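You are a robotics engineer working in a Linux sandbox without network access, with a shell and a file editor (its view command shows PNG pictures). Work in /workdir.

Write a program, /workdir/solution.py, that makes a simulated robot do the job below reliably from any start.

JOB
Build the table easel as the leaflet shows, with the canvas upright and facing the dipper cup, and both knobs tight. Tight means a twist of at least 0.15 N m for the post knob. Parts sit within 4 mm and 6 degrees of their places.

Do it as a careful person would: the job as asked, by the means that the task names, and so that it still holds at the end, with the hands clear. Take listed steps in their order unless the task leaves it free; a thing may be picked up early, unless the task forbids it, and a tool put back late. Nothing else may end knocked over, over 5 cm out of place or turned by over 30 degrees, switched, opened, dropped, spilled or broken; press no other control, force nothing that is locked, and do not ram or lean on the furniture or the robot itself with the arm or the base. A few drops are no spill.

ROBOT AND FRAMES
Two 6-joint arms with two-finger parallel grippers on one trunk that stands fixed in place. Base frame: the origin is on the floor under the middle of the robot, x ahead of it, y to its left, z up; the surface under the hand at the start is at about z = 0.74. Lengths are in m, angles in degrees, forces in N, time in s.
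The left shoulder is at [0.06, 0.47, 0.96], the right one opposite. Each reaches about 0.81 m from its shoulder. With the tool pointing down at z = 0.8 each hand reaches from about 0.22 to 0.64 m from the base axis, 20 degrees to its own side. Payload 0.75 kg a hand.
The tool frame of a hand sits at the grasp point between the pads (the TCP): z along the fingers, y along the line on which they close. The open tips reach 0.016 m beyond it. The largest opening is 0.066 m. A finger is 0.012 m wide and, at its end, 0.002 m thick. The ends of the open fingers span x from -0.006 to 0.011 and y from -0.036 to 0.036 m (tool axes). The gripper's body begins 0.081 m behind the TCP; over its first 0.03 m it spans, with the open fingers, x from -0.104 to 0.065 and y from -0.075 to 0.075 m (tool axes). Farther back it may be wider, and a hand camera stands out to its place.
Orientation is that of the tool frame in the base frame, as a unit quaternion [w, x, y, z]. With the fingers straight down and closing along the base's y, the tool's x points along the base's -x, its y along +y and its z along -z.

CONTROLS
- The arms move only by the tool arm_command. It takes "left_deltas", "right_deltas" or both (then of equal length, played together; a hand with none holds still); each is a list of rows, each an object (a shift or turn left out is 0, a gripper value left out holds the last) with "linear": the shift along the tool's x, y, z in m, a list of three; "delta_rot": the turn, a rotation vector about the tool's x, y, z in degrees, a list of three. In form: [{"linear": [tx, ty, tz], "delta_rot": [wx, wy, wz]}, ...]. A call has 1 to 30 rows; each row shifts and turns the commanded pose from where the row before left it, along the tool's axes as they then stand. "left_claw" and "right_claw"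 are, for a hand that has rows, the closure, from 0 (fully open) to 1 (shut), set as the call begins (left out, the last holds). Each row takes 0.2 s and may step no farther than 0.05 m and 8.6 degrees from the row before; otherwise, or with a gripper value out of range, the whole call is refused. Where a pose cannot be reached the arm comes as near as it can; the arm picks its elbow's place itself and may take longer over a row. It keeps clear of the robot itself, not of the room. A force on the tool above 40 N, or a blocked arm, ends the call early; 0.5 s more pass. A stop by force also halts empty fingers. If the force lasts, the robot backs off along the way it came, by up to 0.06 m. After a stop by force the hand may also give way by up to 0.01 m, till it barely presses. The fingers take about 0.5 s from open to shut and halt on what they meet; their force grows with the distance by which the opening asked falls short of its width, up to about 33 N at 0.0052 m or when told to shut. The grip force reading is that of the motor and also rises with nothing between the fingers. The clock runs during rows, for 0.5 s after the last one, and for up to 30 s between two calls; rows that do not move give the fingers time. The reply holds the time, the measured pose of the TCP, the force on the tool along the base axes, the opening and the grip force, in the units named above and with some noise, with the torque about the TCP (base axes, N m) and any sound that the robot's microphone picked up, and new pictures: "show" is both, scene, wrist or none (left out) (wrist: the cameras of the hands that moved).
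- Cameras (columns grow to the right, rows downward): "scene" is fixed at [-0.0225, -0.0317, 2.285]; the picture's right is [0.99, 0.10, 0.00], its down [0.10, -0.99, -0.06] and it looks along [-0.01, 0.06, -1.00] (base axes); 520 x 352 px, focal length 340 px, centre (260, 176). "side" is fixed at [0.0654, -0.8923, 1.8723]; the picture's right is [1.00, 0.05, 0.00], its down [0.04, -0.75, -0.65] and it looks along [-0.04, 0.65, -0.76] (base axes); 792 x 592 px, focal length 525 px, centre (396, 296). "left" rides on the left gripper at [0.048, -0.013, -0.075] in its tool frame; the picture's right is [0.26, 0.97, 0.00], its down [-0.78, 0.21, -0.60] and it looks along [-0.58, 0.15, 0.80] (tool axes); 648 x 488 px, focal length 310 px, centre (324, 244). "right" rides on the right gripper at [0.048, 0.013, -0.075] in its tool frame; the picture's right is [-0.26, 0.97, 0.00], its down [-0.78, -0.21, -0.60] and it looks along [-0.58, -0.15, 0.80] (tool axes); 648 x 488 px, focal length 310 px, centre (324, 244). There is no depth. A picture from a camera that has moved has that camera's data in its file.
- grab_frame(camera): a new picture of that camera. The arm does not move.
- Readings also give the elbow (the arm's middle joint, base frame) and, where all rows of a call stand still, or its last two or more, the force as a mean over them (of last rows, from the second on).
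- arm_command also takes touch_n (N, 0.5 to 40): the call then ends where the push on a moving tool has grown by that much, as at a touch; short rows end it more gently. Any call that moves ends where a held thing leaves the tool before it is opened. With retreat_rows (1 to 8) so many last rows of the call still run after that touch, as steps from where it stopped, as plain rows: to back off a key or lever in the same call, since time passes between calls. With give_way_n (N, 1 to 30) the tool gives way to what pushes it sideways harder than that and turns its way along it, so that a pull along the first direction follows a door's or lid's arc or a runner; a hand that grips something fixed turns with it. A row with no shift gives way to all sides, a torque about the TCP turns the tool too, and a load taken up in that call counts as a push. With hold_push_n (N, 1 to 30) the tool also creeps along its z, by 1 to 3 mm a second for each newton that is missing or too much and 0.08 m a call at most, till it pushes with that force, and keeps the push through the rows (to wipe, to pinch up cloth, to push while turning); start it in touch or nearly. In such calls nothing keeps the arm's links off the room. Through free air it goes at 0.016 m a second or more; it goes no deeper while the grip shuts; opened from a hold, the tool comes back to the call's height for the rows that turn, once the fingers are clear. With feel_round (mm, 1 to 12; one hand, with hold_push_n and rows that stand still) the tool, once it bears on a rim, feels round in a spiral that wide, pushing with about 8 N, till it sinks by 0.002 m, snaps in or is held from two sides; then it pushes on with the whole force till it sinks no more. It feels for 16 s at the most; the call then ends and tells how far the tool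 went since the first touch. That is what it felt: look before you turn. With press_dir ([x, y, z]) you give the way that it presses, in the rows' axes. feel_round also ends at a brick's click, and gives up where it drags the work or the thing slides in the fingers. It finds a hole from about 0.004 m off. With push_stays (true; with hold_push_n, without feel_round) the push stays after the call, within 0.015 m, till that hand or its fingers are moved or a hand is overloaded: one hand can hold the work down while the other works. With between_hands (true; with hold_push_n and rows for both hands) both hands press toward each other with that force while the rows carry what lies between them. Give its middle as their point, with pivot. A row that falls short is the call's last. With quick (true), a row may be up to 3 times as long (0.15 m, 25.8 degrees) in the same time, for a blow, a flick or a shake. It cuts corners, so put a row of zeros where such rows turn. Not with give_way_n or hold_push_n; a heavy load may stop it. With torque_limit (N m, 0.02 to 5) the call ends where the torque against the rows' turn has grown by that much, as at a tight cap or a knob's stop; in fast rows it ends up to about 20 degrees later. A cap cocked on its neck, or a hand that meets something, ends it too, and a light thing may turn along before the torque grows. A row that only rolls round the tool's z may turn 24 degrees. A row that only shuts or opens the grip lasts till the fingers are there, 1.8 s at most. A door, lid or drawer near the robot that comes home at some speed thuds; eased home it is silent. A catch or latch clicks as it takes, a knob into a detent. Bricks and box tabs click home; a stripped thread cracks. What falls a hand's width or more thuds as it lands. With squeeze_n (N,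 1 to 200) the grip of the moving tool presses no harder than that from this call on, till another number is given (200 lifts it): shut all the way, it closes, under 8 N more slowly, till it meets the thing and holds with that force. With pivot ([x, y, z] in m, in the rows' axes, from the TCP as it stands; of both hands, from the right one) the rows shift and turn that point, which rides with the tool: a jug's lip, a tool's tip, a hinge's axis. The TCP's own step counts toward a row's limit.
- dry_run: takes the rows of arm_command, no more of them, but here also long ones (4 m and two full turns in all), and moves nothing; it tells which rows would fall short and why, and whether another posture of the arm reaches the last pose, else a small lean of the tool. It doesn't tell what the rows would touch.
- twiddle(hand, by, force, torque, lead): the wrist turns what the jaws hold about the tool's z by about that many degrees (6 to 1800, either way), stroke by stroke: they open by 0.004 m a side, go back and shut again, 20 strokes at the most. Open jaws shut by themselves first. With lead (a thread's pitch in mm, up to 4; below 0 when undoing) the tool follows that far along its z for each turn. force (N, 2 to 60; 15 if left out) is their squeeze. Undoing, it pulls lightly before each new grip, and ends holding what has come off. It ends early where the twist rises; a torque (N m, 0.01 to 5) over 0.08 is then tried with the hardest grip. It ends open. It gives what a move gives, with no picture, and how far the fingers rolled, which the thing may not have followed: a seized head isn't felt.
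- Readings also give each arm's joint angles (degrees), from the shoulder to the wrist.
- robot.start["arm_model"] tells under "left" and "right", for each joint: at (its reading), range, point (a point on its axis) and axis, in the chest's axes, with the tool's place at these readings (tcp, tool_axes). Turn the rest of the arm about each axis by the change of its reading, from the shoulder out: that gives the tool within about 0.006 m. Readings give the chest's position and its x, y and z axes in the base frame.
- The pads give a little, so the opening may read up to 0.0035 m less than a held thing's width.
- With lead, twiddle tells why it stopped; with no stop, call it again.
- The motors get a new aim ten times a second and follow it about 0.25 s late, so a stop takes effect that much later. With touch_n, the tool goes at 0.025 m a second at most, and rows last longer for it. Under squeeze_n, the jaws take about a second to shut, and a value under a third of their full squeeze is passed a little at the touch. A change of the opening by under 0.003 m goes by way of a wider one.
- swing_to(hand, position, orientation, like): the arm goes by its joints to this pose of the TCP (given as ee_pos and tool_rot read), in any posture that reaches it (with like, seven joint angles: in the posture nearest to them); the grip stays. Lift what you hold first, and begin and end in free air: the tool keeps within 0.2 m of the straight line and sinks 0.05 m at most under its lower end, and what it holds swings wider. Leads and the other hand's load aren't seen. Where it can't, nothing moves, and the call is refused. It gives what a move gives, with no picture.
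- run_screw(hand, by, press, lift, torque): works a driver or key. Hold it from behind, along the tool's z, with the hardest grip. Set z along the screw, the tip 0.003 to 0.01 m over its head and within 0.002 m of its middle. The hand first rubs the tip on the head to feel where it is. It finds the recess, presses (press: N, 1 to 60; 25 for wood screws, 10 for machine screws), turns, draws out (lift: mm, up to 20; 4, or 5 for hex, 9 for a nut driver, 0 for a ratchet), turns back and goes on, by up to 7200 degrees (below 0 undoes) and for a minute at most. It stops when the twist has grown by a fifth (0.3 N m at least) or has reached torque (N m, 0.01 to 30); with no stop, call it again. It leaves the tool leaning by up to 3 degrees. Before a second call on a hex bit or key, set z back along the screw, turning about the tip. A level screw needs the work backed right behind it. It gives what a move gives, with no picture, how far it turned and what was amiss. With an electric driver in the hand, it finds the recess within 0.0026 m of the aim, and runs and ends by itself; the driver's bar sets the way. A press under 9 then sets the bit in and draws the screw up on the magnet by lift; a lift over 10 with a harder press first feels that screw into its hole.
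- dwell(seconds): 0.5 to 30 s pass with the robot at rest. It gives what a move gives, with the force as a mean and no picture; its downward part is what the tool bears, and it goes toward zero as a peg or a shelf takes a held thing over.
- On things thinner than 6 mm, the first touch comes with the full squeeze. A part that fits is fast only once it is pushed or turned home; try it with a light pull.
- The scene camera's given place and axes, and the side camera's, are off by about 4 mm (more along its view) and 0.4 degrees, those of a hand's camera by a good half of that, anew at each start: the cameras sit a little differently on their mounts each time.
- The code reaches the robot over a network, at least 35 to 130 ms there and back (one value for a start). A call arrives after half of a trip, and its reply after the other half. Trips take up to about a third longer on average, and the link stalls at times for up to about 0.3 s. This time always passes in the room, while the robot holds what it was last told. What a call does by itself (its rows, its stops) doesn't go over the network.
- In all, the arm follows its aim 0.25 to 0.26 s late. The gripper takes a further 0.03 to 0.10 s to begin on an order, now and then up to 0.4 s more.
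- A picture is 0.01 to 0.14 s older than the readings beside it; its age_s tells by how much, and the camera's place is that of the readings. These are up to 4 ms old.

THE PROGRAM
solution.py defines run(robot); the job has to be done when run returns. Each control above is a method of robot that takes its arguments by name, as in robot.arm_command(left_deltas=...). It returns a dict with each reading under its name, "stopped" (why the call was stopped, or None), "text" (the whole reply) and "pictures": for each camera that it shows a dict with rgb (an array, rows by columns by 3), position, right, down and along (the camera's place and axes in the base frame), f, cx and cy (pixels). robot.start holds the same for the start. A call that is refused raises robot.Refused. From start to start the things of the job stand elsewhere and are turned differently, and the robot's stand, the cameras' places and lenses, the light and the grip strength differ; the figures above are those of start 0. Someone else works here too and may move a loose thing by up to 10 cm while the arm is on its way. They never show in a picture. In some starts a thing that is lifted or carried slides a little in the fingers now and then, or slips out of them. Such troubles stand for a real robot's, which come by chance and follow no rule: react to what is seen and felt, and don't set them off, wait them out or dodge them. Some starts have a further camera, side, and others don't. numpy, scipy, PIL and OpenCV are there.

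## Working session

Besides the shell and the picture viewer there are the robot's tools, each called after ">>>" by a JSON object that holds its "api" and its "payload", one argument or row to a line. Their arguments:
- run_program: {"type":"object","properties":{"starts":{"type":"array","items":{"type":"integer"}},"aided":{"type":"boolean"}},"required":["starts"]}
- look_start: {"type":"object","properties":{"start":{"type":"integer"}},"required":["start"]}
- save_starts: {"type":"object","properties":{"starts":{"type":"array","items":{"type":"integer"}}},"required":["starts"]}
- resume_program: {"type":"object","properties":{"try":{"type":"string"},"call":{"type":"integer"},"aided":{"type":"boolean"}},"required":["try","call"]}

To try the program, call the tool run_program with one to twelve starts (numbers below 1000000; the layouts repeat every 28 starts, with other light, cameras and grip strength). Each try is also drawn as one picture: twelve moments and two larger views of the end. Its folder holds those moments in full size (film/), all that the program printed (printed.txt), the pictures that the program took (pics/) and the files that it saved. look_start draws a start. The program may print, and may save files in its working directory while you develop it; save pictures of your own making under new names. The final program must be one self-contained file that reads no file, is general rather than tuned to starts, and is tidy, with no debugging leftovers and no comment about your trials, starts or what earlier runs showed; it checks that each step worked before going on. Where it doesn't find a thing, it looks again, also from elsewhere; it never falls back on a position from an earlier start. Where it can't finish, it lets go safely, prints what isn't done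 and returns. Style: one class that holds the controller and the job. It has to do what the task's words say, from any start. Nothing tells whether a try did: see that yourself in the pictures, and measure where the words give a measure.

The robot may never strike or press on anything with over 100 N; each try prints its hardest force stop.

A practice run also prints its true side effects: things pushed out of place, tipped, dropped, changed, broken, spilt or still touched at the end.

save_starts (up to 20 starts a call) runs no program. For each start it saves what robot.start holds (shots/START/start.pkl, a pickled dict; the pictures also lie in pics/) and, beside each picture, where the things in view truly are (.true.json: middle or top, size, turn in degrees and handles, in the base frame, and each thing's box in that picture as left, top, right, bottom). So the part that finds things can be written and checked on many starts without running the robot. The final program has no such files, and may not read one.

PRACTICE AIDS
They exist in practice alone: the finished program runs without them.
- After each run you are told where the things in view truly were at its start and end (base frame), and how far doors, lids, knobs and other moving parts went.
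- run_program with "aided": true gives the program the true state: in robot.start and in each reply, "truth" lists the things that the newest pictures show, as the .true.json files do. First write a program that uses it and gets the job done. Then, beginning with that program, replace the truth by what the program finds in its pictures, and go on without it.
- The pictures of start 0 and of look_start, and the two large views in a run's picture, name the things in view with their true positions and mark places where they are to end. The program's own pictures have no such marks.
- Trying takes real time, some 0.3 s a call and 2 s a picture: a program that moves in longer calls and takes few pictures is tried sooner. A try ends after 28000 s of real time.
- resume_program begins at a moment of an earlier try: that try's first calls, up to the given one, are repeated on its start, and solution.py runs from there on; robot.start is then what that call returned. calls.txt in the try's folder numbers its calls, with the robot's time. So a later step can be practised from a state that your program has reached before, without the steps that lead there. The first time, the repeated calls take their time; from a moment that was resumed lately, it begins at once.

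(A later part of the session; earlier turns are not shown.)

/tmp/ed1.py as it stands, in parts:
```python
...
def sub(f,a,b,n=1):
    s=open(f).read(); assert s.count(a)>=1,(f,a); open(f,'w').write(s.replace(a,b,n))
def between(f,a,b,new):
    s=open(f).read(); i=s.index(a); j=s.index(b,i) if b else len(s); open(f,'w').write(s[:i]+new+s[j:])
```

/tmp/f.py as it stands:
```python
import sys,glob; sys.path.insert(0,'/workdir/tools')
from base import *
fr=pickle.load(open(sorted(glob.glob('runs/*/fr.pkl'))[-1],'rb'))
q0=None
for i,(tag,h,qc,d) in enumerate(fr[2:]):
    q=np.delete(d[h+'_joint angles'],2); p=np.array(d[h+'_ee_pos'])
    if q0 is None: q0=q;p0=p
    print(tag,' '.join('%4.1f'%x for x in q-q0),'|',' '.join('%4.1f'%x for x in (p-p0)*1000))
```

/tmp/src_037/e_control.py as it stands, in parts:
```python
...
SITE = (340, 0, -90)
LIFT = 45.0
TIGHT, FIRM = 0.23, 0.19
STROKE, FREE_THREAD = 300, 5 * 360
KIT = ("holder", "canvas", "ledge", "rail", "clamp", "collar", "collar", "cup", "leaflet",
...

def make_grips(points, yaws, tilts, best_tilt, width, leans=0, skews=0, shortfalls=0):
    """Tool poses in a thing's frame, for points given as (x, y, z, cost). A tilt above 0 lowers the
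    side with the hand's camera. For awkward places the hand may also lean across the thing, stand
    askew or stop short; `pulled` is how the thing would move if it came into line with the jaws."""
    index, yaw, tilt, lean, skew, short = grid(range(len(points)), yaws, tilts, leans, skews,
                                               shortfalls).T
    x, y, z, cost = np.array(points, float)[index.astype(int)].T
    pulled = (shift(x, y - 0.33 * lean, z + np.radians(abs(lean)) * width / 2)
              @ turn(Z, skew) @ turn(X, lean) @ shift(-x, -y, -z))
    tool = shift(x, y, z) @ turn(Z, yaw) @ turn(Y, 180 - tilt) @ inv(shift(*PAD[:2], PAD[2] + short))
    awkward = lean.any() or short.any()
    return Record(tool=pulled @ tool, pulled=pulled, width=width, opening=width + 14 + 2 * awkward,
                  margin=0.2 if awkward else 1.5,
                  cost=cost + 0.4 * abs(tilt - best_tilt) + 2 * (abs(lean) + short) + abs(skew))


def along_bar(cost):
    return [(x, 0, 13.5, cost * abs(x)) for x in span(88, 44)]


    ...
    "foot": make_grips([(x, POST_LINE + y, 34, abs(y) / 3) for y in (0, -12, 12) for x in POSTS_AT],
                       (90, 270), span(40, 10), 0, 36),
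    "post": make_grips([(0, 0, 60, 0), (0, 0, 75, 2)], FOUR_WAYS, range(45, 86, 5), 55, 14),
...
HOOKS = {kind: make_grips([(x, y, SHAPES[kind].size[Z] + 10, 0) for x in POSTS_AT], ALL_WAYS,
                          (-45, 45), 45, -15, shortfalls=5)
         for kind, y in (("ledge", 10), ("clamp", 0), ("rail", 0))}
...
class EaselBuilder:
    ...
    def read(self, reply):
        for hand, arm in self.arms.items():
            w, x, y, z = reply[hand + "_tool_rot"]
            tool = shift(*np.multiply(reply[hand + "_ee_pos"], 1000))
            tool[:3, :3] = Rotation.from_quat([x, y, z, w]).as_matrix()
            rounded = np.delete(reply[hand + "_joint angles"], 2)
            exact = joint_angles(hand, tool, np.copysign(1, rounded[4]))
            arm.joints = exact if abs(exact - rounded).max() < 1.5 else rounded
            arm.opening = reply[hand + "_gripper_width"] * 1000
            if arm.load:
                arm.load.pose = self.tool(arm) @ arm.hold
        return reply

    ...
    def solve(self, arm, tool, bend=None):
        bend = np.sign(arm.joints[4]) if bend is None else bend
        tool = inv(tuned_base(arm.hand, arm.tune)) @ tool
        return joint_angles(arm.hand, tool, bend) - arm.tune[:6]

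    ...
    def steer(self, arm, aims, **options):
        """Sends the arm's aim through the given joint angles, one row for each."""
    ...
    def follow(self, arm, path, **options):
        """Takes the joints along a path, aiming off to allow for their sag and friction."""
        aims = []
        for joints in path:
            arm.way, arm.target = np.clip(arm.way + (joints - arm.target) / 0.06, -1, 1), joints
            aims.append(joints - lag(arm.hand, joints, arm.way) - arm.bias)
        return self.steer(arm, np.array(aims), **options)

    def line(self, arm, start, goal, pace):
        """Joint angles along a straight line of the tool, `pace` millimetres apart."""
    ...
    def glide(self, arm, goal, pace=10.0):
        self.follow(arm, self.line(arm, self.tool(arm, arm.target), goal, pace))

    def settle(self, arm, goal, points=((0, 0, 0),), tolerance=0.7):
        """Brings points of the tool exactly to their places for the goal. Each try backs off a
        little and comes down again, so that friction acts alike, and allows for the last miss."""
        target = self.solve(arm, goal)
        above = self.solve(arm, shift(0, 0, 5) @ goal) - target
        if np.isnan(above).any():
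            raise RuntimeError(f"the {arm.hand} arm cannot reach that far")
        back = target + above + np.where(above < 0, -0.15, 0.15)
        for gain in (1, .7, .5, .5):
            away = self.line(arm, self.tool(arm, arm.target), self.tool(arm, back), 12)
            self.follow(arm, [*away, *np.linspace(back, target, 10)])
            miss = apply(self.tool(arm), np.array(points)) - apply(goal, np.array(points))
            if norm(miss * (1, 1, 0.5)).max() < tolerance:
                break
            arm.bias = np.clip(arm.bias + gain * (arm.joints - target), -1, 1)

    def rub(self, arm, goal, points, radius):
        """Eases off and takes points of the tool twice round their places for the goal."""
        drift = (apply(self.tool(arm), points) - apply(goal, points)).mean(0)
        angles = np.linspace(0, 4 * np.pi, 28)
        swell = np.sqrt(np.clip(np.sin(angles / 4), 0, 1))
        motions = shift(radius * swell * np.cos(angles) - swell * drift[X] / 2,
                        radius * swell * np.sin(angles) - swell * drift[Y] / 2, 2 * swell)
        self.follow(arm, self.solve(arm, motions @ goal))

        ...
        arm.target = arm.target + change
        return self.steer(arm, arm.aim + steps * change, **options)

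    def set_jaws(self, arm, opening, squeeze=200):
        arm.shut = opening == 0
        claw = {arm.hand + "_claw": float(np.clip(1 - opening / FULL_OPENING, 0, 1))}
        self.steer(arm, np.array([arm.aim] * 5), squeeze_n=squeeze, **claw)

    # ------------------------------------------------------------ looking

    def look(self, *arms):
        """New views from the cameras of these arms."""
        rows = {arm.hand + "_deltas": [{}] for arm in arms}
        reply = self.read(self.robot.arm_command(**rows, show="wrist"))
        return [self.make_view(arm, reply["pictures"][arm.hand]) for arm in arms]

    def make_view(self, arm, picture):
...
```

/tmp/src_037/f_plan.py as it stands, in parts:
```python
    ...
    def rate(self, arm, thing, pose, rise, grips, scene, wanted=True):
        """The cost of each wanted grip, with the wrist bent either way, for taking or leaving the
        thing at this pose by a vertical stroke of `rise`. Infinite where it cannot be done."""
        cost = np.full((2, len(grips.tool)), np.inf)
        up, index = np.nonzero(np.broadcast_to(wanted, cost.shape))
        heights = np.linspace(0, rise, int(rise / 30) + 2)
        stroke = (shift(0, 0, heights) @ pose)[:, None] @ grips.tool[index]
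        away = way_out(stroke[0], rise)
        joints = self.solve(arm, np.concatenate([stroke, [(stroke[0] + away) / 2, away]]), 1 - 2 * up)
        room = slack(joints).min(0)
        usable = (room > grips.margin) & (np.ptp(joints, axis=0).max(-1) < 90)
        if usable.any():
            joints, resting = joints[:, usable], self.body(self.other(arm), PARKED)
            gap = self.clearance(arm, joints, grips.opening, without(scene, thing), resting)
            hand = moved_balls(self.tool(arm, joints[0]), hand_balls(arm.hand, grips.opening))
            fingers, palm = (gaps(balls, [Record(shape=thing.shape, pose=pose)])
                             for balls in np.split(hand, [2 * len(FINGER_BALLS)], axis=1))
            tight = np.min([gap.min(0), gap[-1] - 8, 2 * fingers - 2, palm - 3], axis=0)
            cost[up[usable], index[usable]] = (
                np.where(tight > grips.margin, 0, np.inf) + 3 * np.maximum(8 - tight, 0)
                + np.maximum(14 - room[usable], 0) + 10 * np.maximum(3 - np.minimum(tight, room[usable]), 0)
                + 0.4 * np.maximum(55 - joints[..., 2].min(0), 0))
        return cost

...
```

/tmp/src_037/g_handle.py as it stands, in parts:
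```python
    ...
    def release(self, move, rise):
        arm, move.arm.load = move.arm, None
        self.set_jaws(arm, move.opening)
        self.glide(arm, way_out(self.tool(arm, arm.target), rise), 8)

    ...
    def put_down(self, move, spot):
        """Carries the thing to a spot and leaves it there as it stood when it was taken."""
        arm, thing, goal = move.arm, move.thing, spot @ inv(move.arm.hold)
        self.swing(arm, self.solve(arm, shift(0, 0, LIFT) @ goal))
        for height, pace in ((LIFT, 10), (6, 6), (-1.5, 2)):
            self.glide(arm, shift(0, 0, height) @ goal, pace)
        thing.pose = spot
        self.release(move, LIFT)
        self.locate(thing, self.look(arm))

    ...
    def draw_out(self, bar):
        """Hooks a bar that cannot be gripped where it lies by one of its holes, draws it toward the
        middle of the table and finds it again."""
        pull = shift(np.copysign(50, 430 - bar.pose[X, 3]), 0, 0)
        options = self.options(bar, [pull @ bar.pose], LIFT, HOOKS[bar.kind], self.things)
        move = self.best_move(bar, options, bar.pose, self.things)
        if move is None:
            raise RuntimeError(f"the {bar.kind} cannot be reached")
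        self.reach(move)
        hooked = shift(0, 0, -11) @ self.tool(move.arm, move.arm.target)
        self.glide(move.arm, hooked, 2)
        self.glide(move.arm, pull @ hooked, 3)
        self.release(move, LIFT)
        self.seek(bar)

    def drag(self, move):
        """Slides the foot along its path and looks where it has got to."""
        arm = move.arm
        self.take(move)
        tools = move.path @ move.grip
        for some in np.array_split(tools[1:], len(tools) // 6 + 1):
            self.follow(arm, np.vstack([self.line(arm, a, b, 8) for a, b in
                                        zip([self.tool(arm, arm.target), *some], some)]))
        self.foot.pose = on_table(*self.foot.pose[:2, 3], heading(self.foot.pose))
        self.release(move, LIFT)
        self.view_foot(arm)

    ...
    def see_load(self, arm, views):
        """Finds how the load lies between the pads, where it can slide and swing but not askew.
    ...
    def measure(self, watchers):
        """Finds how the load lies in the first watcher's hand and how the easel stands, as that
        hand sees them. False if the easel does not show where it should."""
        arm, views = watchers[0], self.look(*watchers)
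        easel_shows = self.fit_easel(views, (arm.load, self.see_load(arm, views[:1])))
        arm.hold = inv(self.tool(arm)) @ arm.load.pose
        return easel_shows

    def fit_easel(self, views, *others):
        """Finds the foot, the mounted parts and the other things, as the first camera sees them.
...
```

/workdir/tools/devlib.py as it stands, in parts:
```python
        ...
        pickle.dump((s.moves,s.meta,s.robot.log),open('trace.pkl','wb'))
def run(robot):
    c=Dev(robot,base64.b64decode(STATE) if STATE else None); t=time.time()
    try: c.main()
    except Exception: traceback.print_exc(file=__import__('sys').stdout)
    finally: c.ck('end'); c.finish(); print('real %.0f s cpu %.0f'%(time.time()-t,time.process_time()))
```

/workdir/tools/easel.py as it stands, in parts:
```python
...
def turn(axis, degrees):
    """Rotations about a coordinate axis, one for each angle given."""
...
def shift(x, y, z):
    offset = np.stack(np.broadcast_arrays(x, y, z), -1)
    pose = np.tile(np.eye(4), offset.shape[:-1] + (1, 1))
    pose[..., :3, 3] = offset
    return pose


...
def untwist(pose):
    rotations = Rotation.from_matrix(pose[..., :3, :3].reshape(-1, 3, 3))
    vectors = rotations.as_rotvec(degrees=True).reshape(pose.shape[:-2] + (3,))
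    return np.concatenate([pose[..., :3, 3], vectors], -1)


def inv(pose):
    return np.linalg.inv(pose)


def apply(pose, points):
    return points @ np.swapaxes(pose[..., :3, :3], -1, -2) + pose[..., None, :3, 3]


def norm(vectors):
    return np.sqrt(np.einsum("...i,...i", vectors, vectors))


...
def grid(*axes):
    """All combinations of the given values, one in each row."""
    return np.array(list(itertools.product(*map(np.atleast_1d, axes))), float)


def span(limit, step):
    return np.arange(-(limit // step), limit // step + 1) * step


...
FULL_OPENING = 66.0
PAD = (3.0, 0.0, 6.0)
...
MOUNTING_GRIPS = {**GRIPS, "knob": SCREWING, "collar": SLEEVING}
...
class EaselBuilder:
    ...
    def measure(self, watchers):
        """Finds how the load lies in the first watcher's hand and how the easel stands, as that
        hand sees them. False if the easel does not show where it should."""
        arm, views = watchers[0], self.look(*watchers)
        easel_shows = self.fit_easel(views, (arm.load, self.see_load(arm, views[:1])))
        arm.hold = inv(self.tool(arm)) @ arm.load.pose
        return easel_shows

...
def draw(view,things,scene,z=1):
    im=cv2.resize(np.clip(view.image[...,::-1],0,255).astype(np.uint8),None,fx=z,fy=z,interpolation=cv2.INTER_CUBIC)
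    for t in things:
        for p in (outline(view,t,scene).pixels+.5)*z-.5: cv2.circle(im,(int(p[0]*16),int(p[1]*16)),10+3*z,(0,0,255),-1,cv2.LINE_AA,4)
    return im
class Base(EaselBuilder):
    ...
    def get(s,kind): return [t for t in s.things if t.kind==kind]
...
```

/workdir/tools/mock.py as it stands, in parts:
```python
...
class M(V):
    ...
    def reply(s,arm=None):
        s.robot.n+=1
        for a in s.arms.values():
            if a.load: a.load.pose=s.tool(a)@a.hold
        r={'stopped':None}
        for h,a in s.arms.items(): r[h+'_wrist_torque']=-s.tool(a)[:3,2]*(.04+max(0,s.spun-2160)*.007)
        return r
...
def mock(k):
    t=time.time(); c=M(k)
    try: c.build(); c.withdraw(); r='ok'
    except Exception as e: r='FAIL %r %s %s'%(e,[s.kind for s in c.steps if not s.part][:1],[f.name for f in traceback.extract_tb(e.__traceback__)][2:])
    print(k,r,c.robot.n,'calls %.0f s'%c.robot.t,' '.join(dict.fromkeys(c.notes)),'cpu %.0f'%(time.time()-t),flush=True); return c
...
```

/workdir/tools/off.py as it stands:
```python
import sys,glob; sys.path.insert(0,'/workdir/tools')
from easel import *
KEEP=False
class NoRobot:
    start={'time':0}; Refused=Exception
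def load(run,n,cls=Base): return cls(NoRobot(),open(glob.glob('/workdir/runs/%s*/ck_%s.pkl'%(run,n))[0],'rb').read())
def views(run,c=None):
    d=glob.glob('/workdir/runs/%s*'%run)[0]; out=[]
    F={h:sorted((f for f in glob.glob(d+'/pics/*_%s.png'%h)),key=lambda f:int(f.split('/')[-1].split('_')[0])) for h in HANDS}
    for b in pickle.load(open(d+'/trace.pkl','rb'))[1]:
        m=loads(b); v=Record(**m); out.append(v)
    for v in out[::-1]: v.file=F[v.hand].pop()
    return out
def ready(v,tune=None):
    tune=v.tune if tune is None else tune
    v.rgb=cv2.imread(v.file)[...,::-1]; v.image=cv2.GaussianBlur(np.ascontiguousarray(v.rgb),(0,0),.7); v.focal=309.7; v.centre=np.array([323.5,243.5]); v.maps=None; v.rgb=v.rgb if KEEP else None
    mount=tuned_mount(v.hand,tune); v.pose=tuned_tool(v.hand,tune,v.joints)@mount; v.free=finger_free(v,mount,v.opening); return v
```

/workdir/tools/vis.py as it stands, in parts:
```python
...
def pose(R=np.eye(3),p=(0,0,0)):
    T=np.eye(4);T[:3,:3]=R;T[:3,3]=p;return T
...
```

View /workdir/view/b.png

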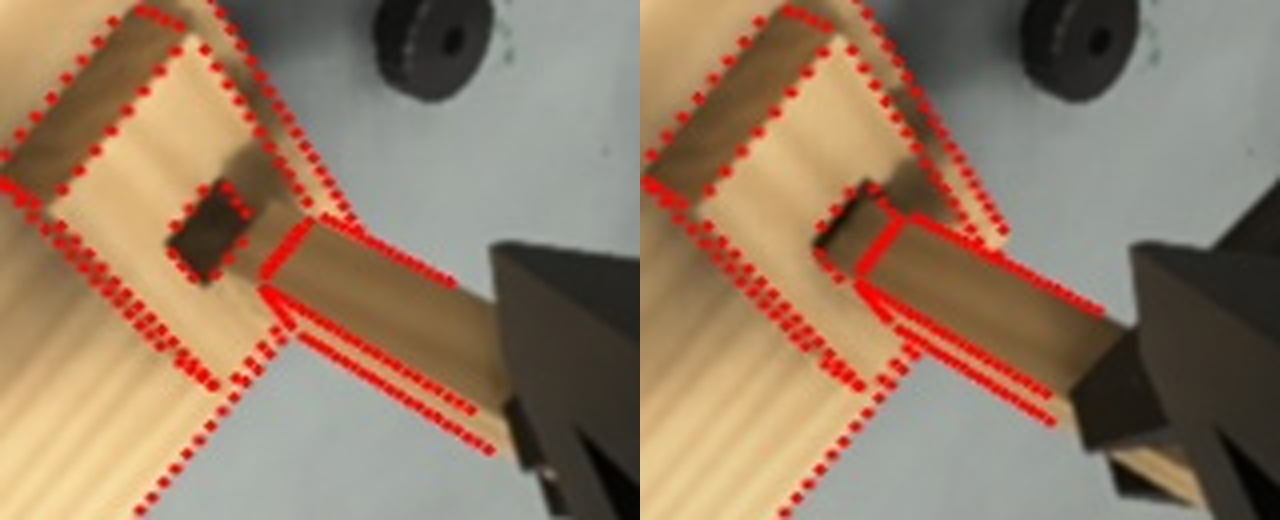

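```bash
cd /workdir && cat /tmp/ed1.py; cat mk.py mkx.sh exp/full.py va vm; cat tools/mock.py
```

```text
import re
def sub(f,a,b,n=1):
    s=open(f).read(); assert s.count(a)>=1,(f,a); open(f,'w').write(s.replace(a,b,n))
def between(f,a,b,new):
    s=open(f).read(); i=s.index(a); j=s.index(b,i) if b else len(s); open(f,'w').write(s[:i]+new+s[j:])
#!/usr/bin/env python3
"""mk.py [exp.py [run call]] -> solution.py ; without args: the final file"""
import sys,glob,base64,os
os.chdir('/workdir')
parts=sorted(glob.glob('src/*.py')); src=''.join(open(f).read() for f in parts)
open('tools/easel.py','w').write(src+open('tools/devlib.py').read())
if len(sys.argv)>1:
    st=''
    if len(sys.argv)>3: st=base64.b64encode(open(glob.glob('runs/%s*/ck_%s.pkl'%(sys.argv[2],sys.argv[3]))[0],'rb').read()).decode()
    src+=open('tools/devlib.py').read()+open(sys.argv[1]).read()+'\nSTATE=%r\n'%st
compile(src,'solution.py','exec'); open('solution.py','w').write(src)
#!/bin/bash
cd /workdir; f=$1; shift; cat exp/common.py exp/$f.py > /tmp/exp.py; ./mk.py /tmp/exp.py "$@"
class Dev(Com):
    def main(s): s.run()
#!/bin/bash
export OMP_NUM_THREADS=1 OPENBLAS_NUM_THREADS=1
echo "$@" | tr ' ' '\n' | timeout 560 xargs -P2 -n1 /workdir/py /workdir/tools/virt.py 2>&1 | grep "^[0-9]" | sort -n
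#!/bin/bash
export OMP_NUM_THREADS=1 OPENBLAS_NUM_THREADS=1
echo "$@" | tr ' ' '\n' | timeout 560 xargs -P2 -n1 /workdir/py /workdir/tools/mock.py 2>&1 | sort -n
from virt import *
import virt
class Rob:
    class Refused(Exception): pass
    n=0; t=0; seen={}; truth=None
    def dwell(s,seconds): s.n+=1; return s.c.reply()
class M(V):
    """kinematic stand-in: arms go where they are sent, vision finds things where they are supposed"""
    def __init__(s,k):
        V.__init__(s,k); s.robot=Rob(); s.robot.c=s; s.sightings=[1]; s.site=None; s.k=k; s.spun=0; s.notes=[]; s.low=99
        for a in s.arms.values(): a.aim=a.target=a.joints; a.way=np.zeros(6); a.shut=False
    def reply(s,arm=None):
        s.robot.n+=1
        for a in s.arms.values():
            if a.load: a.load.pose=s.tool(a)@a.hold
        r={'stopped':None}
        for h,a in s.arms.items(): r[h+'_wrist_torque']=-s.tool(a)[:3,2]*(.04+max(0,s.spun-2160)*.007)
        return r
    def steer(s,arm,aims,**o):
        t=tool_pose(arm.hand,np.vstack([arm.aim,aims])); st=untwist(inv(t[:-1])@t[1:])
        roll=norm(st[:,:5])<1e-3
        if not (norm(st[:,:3]).max()<50 and (norm(st[:,3:])<np.where(roll,24,8.6)).all()): s.notes.append('ROW %s'%st[norm(st[:,3:]).argmax()].round(1))
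        if slack(aims).min()<-.5: s.notes.append('LIMIT %s'%aims[slack(aims).argmin()].round(0))
        if arm.shut and not arm.load: s.spun+=SIDE[arm.hand]*(arm.target-arm.joints)[5]
        arm.aim=aims[-1]; arm.joints=arm.target; s.robot.t+=.2*len(aims)+1.5; return s.reply()
    def swing_leg(s,arm,joints):
        arm.way=np.tanh((joints-arm.joints)/.3); arm.aim=joints-lag(arm.hand,joints,arm.way); arm.joints=arm.target=joints; s.robot.t+=2.2; s.reply()
    def set_jaws(s,arm,opening,squeeze=200):
        EaselBuilder.set_jaws(s,arm,opening); arm.opening=opening or GRIPS[arm.move.thing.kind].width-1
    def look(s,*arms): s.robot.t+=1; s.robot.n+=1; return [None]*len(arms)
    def locate(s,t,v): pass
    def seek(s,t):
        s.notes.append('seek'); s.park(); t.pose=shift(20,0,0)@t.pose@turn(Z,-22*np.sign(t.pose[0,0]*t.pose[1,0]))
    def see_load(s,arm,v): pass
    def learn_from_easel(s,v): s.spun=0
    def fit_easel(s,v,*o):
        s.set_easel(s.foot.pose)
        for p in s.mounted(): p.support=1
        return True
    def post_watchers(s,*a):
        w=EaselBuilder.post_watchers(s,*a)
        if len(w)<2: s.notes.append('alone:'+a[1].kind)
        return w
    def build(s):
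        s.choose_site()
        for step in s.steps:
            if s.get(step.kind): s.persist(functools.partial(s.advance,step),8,step.kind)
def mock(k):
    t=time.time(); c=M(k)
    try: c.build(); c.withdraw(); r='ok'
    except Exception as e: r='FAIL %r %s %s'%(e,[s.kind for s in c.steps if not s.part][:1],[f.name for f in traceback.extract_tb(e.__traceback__)][2:])
    print(k,r,c.robot.n,'calls %.0f s'%c.robot.t,' '.join(dict.fromkeys(c.notes)),'cpu %.0f'%(time.time()-t),flush=True); return c
if __name__=='__main__':
    for k in map(int,sys.argv[1:]): mock(k)
```

```bash
cd /workdir && cat > /tmp/e1.py <<'E'
exec(open('/tmp/ed1.py').read())
f='src/e_control.py'
sub(f,'LIFT = 45.0\n','LIFT = 45.0\nTOUCH = 10.0\n')
between(f,'def make_grips(','def along_bar','''def make_grips(points, yaws, tilts, best_tilt, width, leans=0, skews=0, shortfalls=0, **traits):
    """Tool poses in a thing's frame, for points given as (x, y, z, cost). A tilt above 0 lowers the
    side with the hand's camera. For awkward places the hand may also lean across the thing, stand
    askew or stop short; `pulled` is how the thing would move if it came into line with the jaws.
    `margin` is the least room that a grip needs, and `berth` is kept from other things on top."""
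    index, yaw, tilt, lean, skew, short = grid(range(len(points)), yaws, tilts, leans, skews,
                                               shortfalls).T
    x, y, z, cost = np.array(points, float)[index.astype(int)].T
    pulled = (shift(x, y - 0.33 * lean, z + np.radians(abs(lean)) * width / 2)
              @ turn(Z, skew) @ turn(X, lean) @ shift(-x, -y, -z))
    tool = shift(x, y, z) @ turn(Z, yaw) @ turn(Y, 180 - tilt) @ shift(-PAD[X], 0, -PAD[Z] - short)
    cost += 0.4 * abs(tilt - best_tilt) + 2 * (abs(lean) + short) + abs(skew)
    awkward = lean.any() or short.any()
    usual = {"opening": width + 14 + 2 * awkward, "margin": 0.2 if awkward else 1.5, "berth": 0}
    return Record(tool=pulled @ tool, pulled=pulled, width=width, cost=cost, **{**usual, **traits})


''')
sub(f,'(90, 270), span(40, 10), 0, 36),','(90, 270), span(40, 10), 0, 36, berth=14),')
sub(f,'(-45, 45), 45, -15, shortfalls=5)','(-45, 45), 45, 0, shortfalls=5, opening=1)')
sub(f,'''            arm.opening = reply[hand + "_gripper_width"] * 1000
''','''            arm.opening = reply[hand + "_gripper_width"] * 1000
            arm.bearing = reply[hand + "_ft_force"][Z] > TOUCH
''')
between(f,'    def settle(','    def rub(','''    def feel_down(self, arm, goal, heights):
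        """Takes the tool down through these heights over the goal, until it bears on something."""
        for height in heights:
            self.glide(arm, shift(0, 0, height) @ goal, 4)
            if arm.bearing:
                break

    def settle(self, arm, goal, points=((0, 0, 0),), tolerance=0.7):
        """Brings points of the tool exactly to their places for the goal, or over them if it bears
        on something. Each try backs off a little and comes down again, so that friction acts alike,
        and allows for the last miss."""
        for gain in (1, .7, .5, .5):
            target, above = self.solve(arm, shift(0, 0, (0, 5)) @ goal)
            back = above + np.where(above < target, -0.15, 0.15)
            if np.isnan(above - target).any():
                raise RuntimeError(f"the {arm.hand} arm cannot reach that far")
            away = self.line(arm, self.tool(arm, arm.target), self.tool(arm, back), 12)
            self.follow(arm, [*away, *np.linspace(back, target, 10)])
            miss = apply(self.tool(arm), np.array(points)) - apply(goal, np.array(points))
            if norm(miss * (1, 1, 0.5)).max() < tolerance:
                break
            if arm.bearing:
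                goal = shift(0, 0, max(miss[:, Z].mean(), 0) + 1) @ goal
            else:
                arm.bias = np.clip(arm.bias + gain * (arm.joints - target), -1, 1)

''')
between(f,'    def set_jaws(','    # ------------------------------------------------------------ looking','''    def set_jaws(self, arm, opening):
        """Opens or shuts the fingers, and again if a stop has halted them."""
        arm.shut = opening == 0
        claw = {arm.hand + "_claw": float(np.clip(1 - opening / FULL_OPENING, 0, 1))}
        for _ in range(3):
            if not self.steer(arm, np.array([arm.aim] * 5), **claw)["stopped"]:
                break

''')
f='src/f_plan.py'
sub(f,'tight = np.min([gap.min(0), gap[-1] - 8,','tight = np.min([gap.min(0) - grips.berth, gap[-1] - 8,')
f='src/g_handle.py'
sub(f,'''        arm, move.arm.load = move.arm, None
''','''        """Eases off, opens the fingers and takes the hand away."""
        arm, move.arm.load = move.arm, None
        self.glide(arm, self.tool(arm))
''')
sub(f,'''        for height, pace in ((LIFT, 10), (6, 6), (-1.5, 2)):
            self.glide(arm, shift(0, 0, height) @ goal, pace)
''','''        self.feel_down(arm, goal, (LIFT, 9, 5, 2, 0))
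''')
sub(f,'''        hooked = shift(0, 0, -11) @ self.tool(move.arm, move.arm.target)
        self.glide(move.arm, hooked, 2)
        self.glide(move.arm, pull @ hooked, 3)
''','''        arm = move.arm
        self.feel_down(arm, self.tool(arm, arm.target), (-5, -7, -9, -11))
        self.glide(arm, pull @ self.tool(arm, arm.target), 3)
''')
sub(f,'''        easel_shows = self.fit_easel(views, (arm.load, self.see_load(arm, views[:1])))
        arm.hold''','''        for count in range(1, len(views) + 1):
            easel_shows = self.fit_easel(views, (arm.load, self.see_load(arm, views[:count])))
        arm.hold''')
f='tools/mock.py'
sub(f,"a.shut=False","a.shut=False; a.bearing=False")
sub(f,'def set_jaws(s,arm,opening,squeeze=200)','def set_jaws(s,arm,opening)')
f='tools/devlib.py'
sub(f,"def run(robot):\n    c=Dev","def run(robot):\n    import sys; out=sys.stdout; sys.stdout=open('log.txt','w')\n    try: run2(robot)\n    finally: sys.stdout.close(); sys.stdout=out; print(''.join(l[:110].rstrip()+'\\n' for l in open('log.txt') if l.startswith(('Looking','Stopped','Not done','The easel','   STOPPED','Traceback','!'))))\ndef run2(robot):\n    c=Dev")
sub('lg',"runs/$1_start$2/printed.txt","$(ls runs/$1_start$2/log.txt 2>/dev/null || echo runs/$1_start$2/printed.txt)")
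E
python3 /tmp/e1.py && ./mk.py && ./va $(seq 0 27)
```

```text
0 site 340 0 -90 clr:ledgL58 clr:clamR46 clr:railR53 clr:knobR59 dragL10/31 dragR25/12 postL0 postL0 collL31 rel:collL48 collR18 ledgL27 canvR17 clamR16 railR16 knobL12 knobR12 cupL26 13s
1 site 340 0 -90 clr:collL51 clr:clamR46 clr:railR46 clr:knobL53 clr:cupL26 dragL25/8 postL0 postL0 collL14 collL24 ledgL27 canvR17 clamR16 railR16 knobL12 knobR12 cupL26 10s
2 site 340 0 -90 clr:knobL50 clr:knobR49 dragL25/8 postL4 postL4 collL10 collL24 ledgL29 canvR17 clamR16 railR16 knobL12 knobR12 cupL26 11s
3 site 360 0 -90 clr:collL41 clr:railR48 clr:knobL41 clr:cupR26 dragL25/25 postL0 postL0 collL10 collL26 ledgL27 canvR29 clamR18 railR18 knobL12 rel:knobR47 knobR12 cupR26 10s
4 site 340 0 -90 clr:collL60 clr:ledgL58 clr:railR83*(x0 z15 t0 l-8 s0) clr:knobL30 dragL25/8 postL0 postL0 collL15 rel:collL34 collR15 ledgL27 canvR17 clamR16 railR16 knobL12 knobR14 cupL28 12s
5 site 340 0 -90 clr:collL63 clr:clamR46 clr:knobL30 dragR25/8 postL0 postL6 collL10 collL24 ledgL27 canvR17 clamR16 railR16 knobL12 knobR12 cupL28 9s
6 site 360 -20 -90 clr:collR119*(x-10 z24 t50 l0 s24) clr:railR45 clr:knobR56 clr:cupL26 clr:collR38 dragR25/12 postL0 postL0 collR21 collR10 ledgL31 canvR46 clamR15 railR15 knobL15 knobR13 cupL26 17s
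7 site 340 0 -90 clr:railR78*(x0 z14 t0 l4 s0) clr:knobL30 dragR25/8 postL0 postL0 collL10 rel:collL51*(x5 z18 t54 l0 s8) collR13 rel:ledgR322 rel:ledgL68 ledgL27 canvR17 clamR16 railR16 knobL12 knobR17 cupL26 15s
8 site 360 0 -90 clr:collL92*(x-0 z14 t40 l0 s-24) clr:ledgL59 clr:railR48 clr:knobR68 dragR25/14 postL0 postL0 collL9 collL28 ledgL27 canvR25 clamR18 railR18 knobL12 knobR21 cupL26 10s
9 site 360 0 -90 clr:collL27 clr:railR48 clr:knobL30 clr:knobR34 clr:cupR26 dragL25/22 postL0 postL0 rel:collL30 collL9 collL29 ledgL33 canvR19 clamR18 railR18 knobL12 knobR12 cupR26 11s
10 site 340 0 -90 clr:collR37 clr:ledgL62 clr:knobL45 clr:cupR26 dragR25/9 postL0 postL0 collL27 collR10 ledgL27 canvR17 clamR16 railR16 knobL12 knobR12 cupR26 11s
11 site 340 0 -90 clr:collL57 clr:ledgL111*(x44 z17 t0 l-8 s0) clr:railR158*(x-88 z17 t0 l-16 s0) clr:cupR27 dragR25/8 postL0 postL0 collL12 collL24 ledgL27 canvR17 clamR27 railR16 rel:knobR285 rel:knobR59 knobL12 knobR13 cupR26 26s
12 site 340 0 -90 clr:collL37 clr:ledgL104*(x0 z17 t0 l-8 s10) clr:clamR46 clr:knobL30 clr:cupR30 dragL25/22 postL0 postL0 collL10 collL24 ledgL27 canvR17 clamR16 FAIL rail 9s
13 site 340 0 -90 clr:ledgL62*(x0 z14 t0 l0 s0) clr:railL83*(x0 z15 t0 l-8 s0) clr:knobL30 clr:knobR79 clr:cupR28 dragL19/39 dragL25/8 postL0 postL0 rel:collL34 collL13 rel:collL40 collL24 ledgL27 canvR17 clamR21 railL16 knobL12 knobR12 cupR26 16s
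14 site 340 0 -90 clr:railL46 clr:knobL58 clr:cupR26 dragL25/8 postL5 postL6 collL10 collL24 ledgL31 canvR17 clamR21 railL16 knobL12 knobR13 cupR26 9s
15 site 340 0 -90 clr:collL60 clr:collL43 clr:ledgL60 clr:railR96*(x44 z15 t0 l8 s0) dragR25/8 postL0 postL0 collL10 collL26 ledgL27 canvR17 clamR16 railR16 knobL13 knobR12 cupL26 10s
16 site 360 0 -90 clr:collL49 clr:knobL31 clr:knobR30 clr:cupL26 dragR10/34 dragL25/16 postL0 postL0 collL28 collL28 ledgL27 canvR22 clamR18 railR18 knobL12 knobR12 cupL26 9s
17 site 340 0 -90 clr:collL30 clr:collL45 clr:ledgL97*(x0 z15 t-40 l4 s10) clr:knobL30 clr:cupR26 dragR25/40 postL0 postL0 collL12 collL24 ledgL27 canvR17 clamR23 railR16 knobL12 knobR12 cupR26 11s
18 site 340 0 -90 clr:collL28 clr:clamR46 clr:railR83*(x0 z15 t0 l8 s0) clr:knobL55 dragL25/8 postL0 postL0 collL10 collL24 ledgL27 canvR17 clamR16 railR16 knobL12 knobR12 cupL26 12s
19 site 340 0 -105 clr:collL27 clr:clamR45 clr:railR127*(x0 z17 t0 l-16 s0) clr:knobL31 clr:cupL26 dragL25/8 postL0 postL0 collL9 rel:collL293 rel:collL69 collR47 ledgL27 canvR19 clamR15 railR15 knobL13 knobR24 cupL26 26s
20 site 360 0 -90 clr:collL41 clr:clamL185*(x44 z17 t-29 l-14 s10) clr:railR89*(x0 z14 t40 l0 s-10) clr:knobL30 clr:cupR27 dragL25/8 postL0 postL2 collL16 rel:collL46 collL27 ledgL27 canvR28 clamL18 railR18 knobL12 knobR12 cupR26 11s
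21 site 340 0 -90 clr:collL34 clr:railR78*(x0 z14 t0 l-4 s0) dragL25/14 postL0 postL0 collL11 collL30 ledgL30 canvR17 clamR16 railR16 rel:knobR76 knobL31 knobR12 cupL26 15s
22 site 340 0 -90 clr:clamR49*(x0 z14 t20 l0 s0) clr:railR46 clr:knobL71*(x2 z19 t45 l0 s0) clr:knobR57 dragL25/29 postL0 postL6 collL10 collL33 ledgL27 canvR17 clamR16 railR16 knobL12 knobR12 cupL26 7s
23 site 340 0 -90 clr:clamL46 clr:railR48*(x0 z14 t10 l0 s0) clr:knobL51 dragL25/8 postL0 postL0 collL20 collL24 ledgL27 canvR17 clamL16 railR16 knobL12 knobR12 cupL26 11s
24 site 340 0 -90 clr:collL26 clr:collL62*(x4 z19 t40 l0 s-8) clr:knobR61 clr:cupR26 dragL11/25 dragR25/8 postL0 postL0 collL10 collL24 ledgL38 canvR17 clamR16 railR16 knobL12 knobR12 cupR26 13s
25 site 360 0 -90 clr:collL44 clr:railR49*(x0 z14 t10 l0 s0) clr:knobL49 clr:cupR27 dragL25/8 postL0 postL0 collL10 rel:collL58 collL28 ledgL32 canvR19 clamR18 railR18 knobL12 knobR12 cupR26 10s
26 site 360 0 -90 clr:railR48 clr:cupL26 dragR11/25 dragL25/8 postL10 postL10 collL9 collL26 ledgL27 canvR19 clamR18 railR18 rel:knobR294 rel:knobR59 knobL12 knobR12 cupL26 18s
27 site 340 0 -90 clr:collL49 clr:knobL59 clr:cupR26 dragL25/8 postL0 postL8 collL17 collL24 ledgL27 canvR17 clamR16 railR16 knobL12 knobR12 cupR26 8s
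```

```bash
cd /workdir && cat > /tmp/t4.py <<'E'
from off import *
import sys,re
def setup(run,n):
    d=glob.glob('/workdir/runs/%s'%run)[0]
    ck=max(k for k in (int(re.findall(r'ck_(\d+)',f)[0]) for f in glob.glob(d+'/ck_*')) if k<n)
    c=load(run,ck); V=[ready(v) for v in views(run) if v.n==n]
    for v in V: c.arms[v.hand].joints=v.joints; c.arms[v.hand].opening=v.opening; c.arms[v.hand].tune=v.tune
    for t,(k,p) in zip(c.things,V[0].things): t.pose=p
    c.look=lambda *a:V
    return c,V
if __name__=='__main__':
    run=sys.argv[1]; kind=sys.argv[2]
    for n in map(int,sys.argv[3:]):
        c,V=setup(run,n); arm=c.arms[V[0].hand]
        arm.load=min(c.get(kind),key=lambda t:norm((t.pose@shift(0,0,60*(kind=='post'))-c.tool(arm))[:3,3])); arm.hold=inv(c.tool(arm))@arm.load.pose
        G=MOUNTING_GRIPS[kind].tool; arm.move=Record(grip=G[norm(untwist(arm.hold@G)).argmin()])
        H=arm.hold; t=time.process_time(); r=c.measure([c.arms[v.hand] for v in V]); print(n,r,untwist(inv(H)@arm.hold).round(1),'%.2f'%arm.load.support,'%.1fs'%(time.process_time()-t))
        cv2.imwrite('/workdir/view/a.png',np.hstack([draw(v,[c.foot,arm.load],c.things) for v in V]))
E
cp /tmp/t4.py tools/replay.py; ./py tools/replay.py 037_start44 post 292 295 303; ./py tools/replay.py 037_start28 post 263 266 303 306;  ./py tools/replay.py 037_start28 collar 372 375; ./py tools/replay.py 037_start30 rail 421 424 430;
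```

```text
292 True [-0.4 -0.7 -8.7 -2.6  0.  -0. ] 0.81 0.8s
295 True [ 0.3 -1.  -9.6 -1.4 -0.3 -0. ] 0.74 0.8s
303 True [ 0.5 -2.4  1.  -1.7 -0.3 -0.1] 0.73 0.7s
263 True [ 0.1  0.7 -1.9  0.1 -0.2 -0.1] 0.90 0.4s
266 True [-0.1  0.1 -1.  -0.1  0.   0. ] 0.86 0.4s
303 True [-0.3  1.6 -2.6  0.5 -0.   0. ] 0.84 0.5s
306 True [ 0.2 -1.1  0.8 -0.4  0.1 -0. ] 0.81 0.5s
372 True [ 0.3 -0.1 -1.4 -3.  -0.1  0.5] 0.78 0.9s
375 True [ 0.1 -0.4 -0.1 -0.4  0.1  0. ] 0.84 0.5s
421 True [ 0.8  0.   0.1  0.1 -0.4 -0. ] 0.87 1.0s
424 True [ 1.  -0.3  1.2  0.2 -0.6 -0.2] 0.94 0.7s
430 True [ 0.3  0.2 -0.3 -0.1 -3.6  0.5] 0.92 0.8s
```

```bash
cd /workdir && ./vm 0 12 11 24
rm -rf /tmp/src_038; cp -r src /tmp/src_038; ./mkx.sh full; df -h /workdir | tail -1; du -sh runs
```

```text
0 ok 682 calls 1580 s  cpu 18
11 ok 683 calls 1574 s  cpu 31
12 ok 711 calls 1643 s seek cpu 18
24 ok 697 calls 1616 s  cpu 29
/dev/vda        252G  4.0G   78G   5% /
2.4G	runs
```

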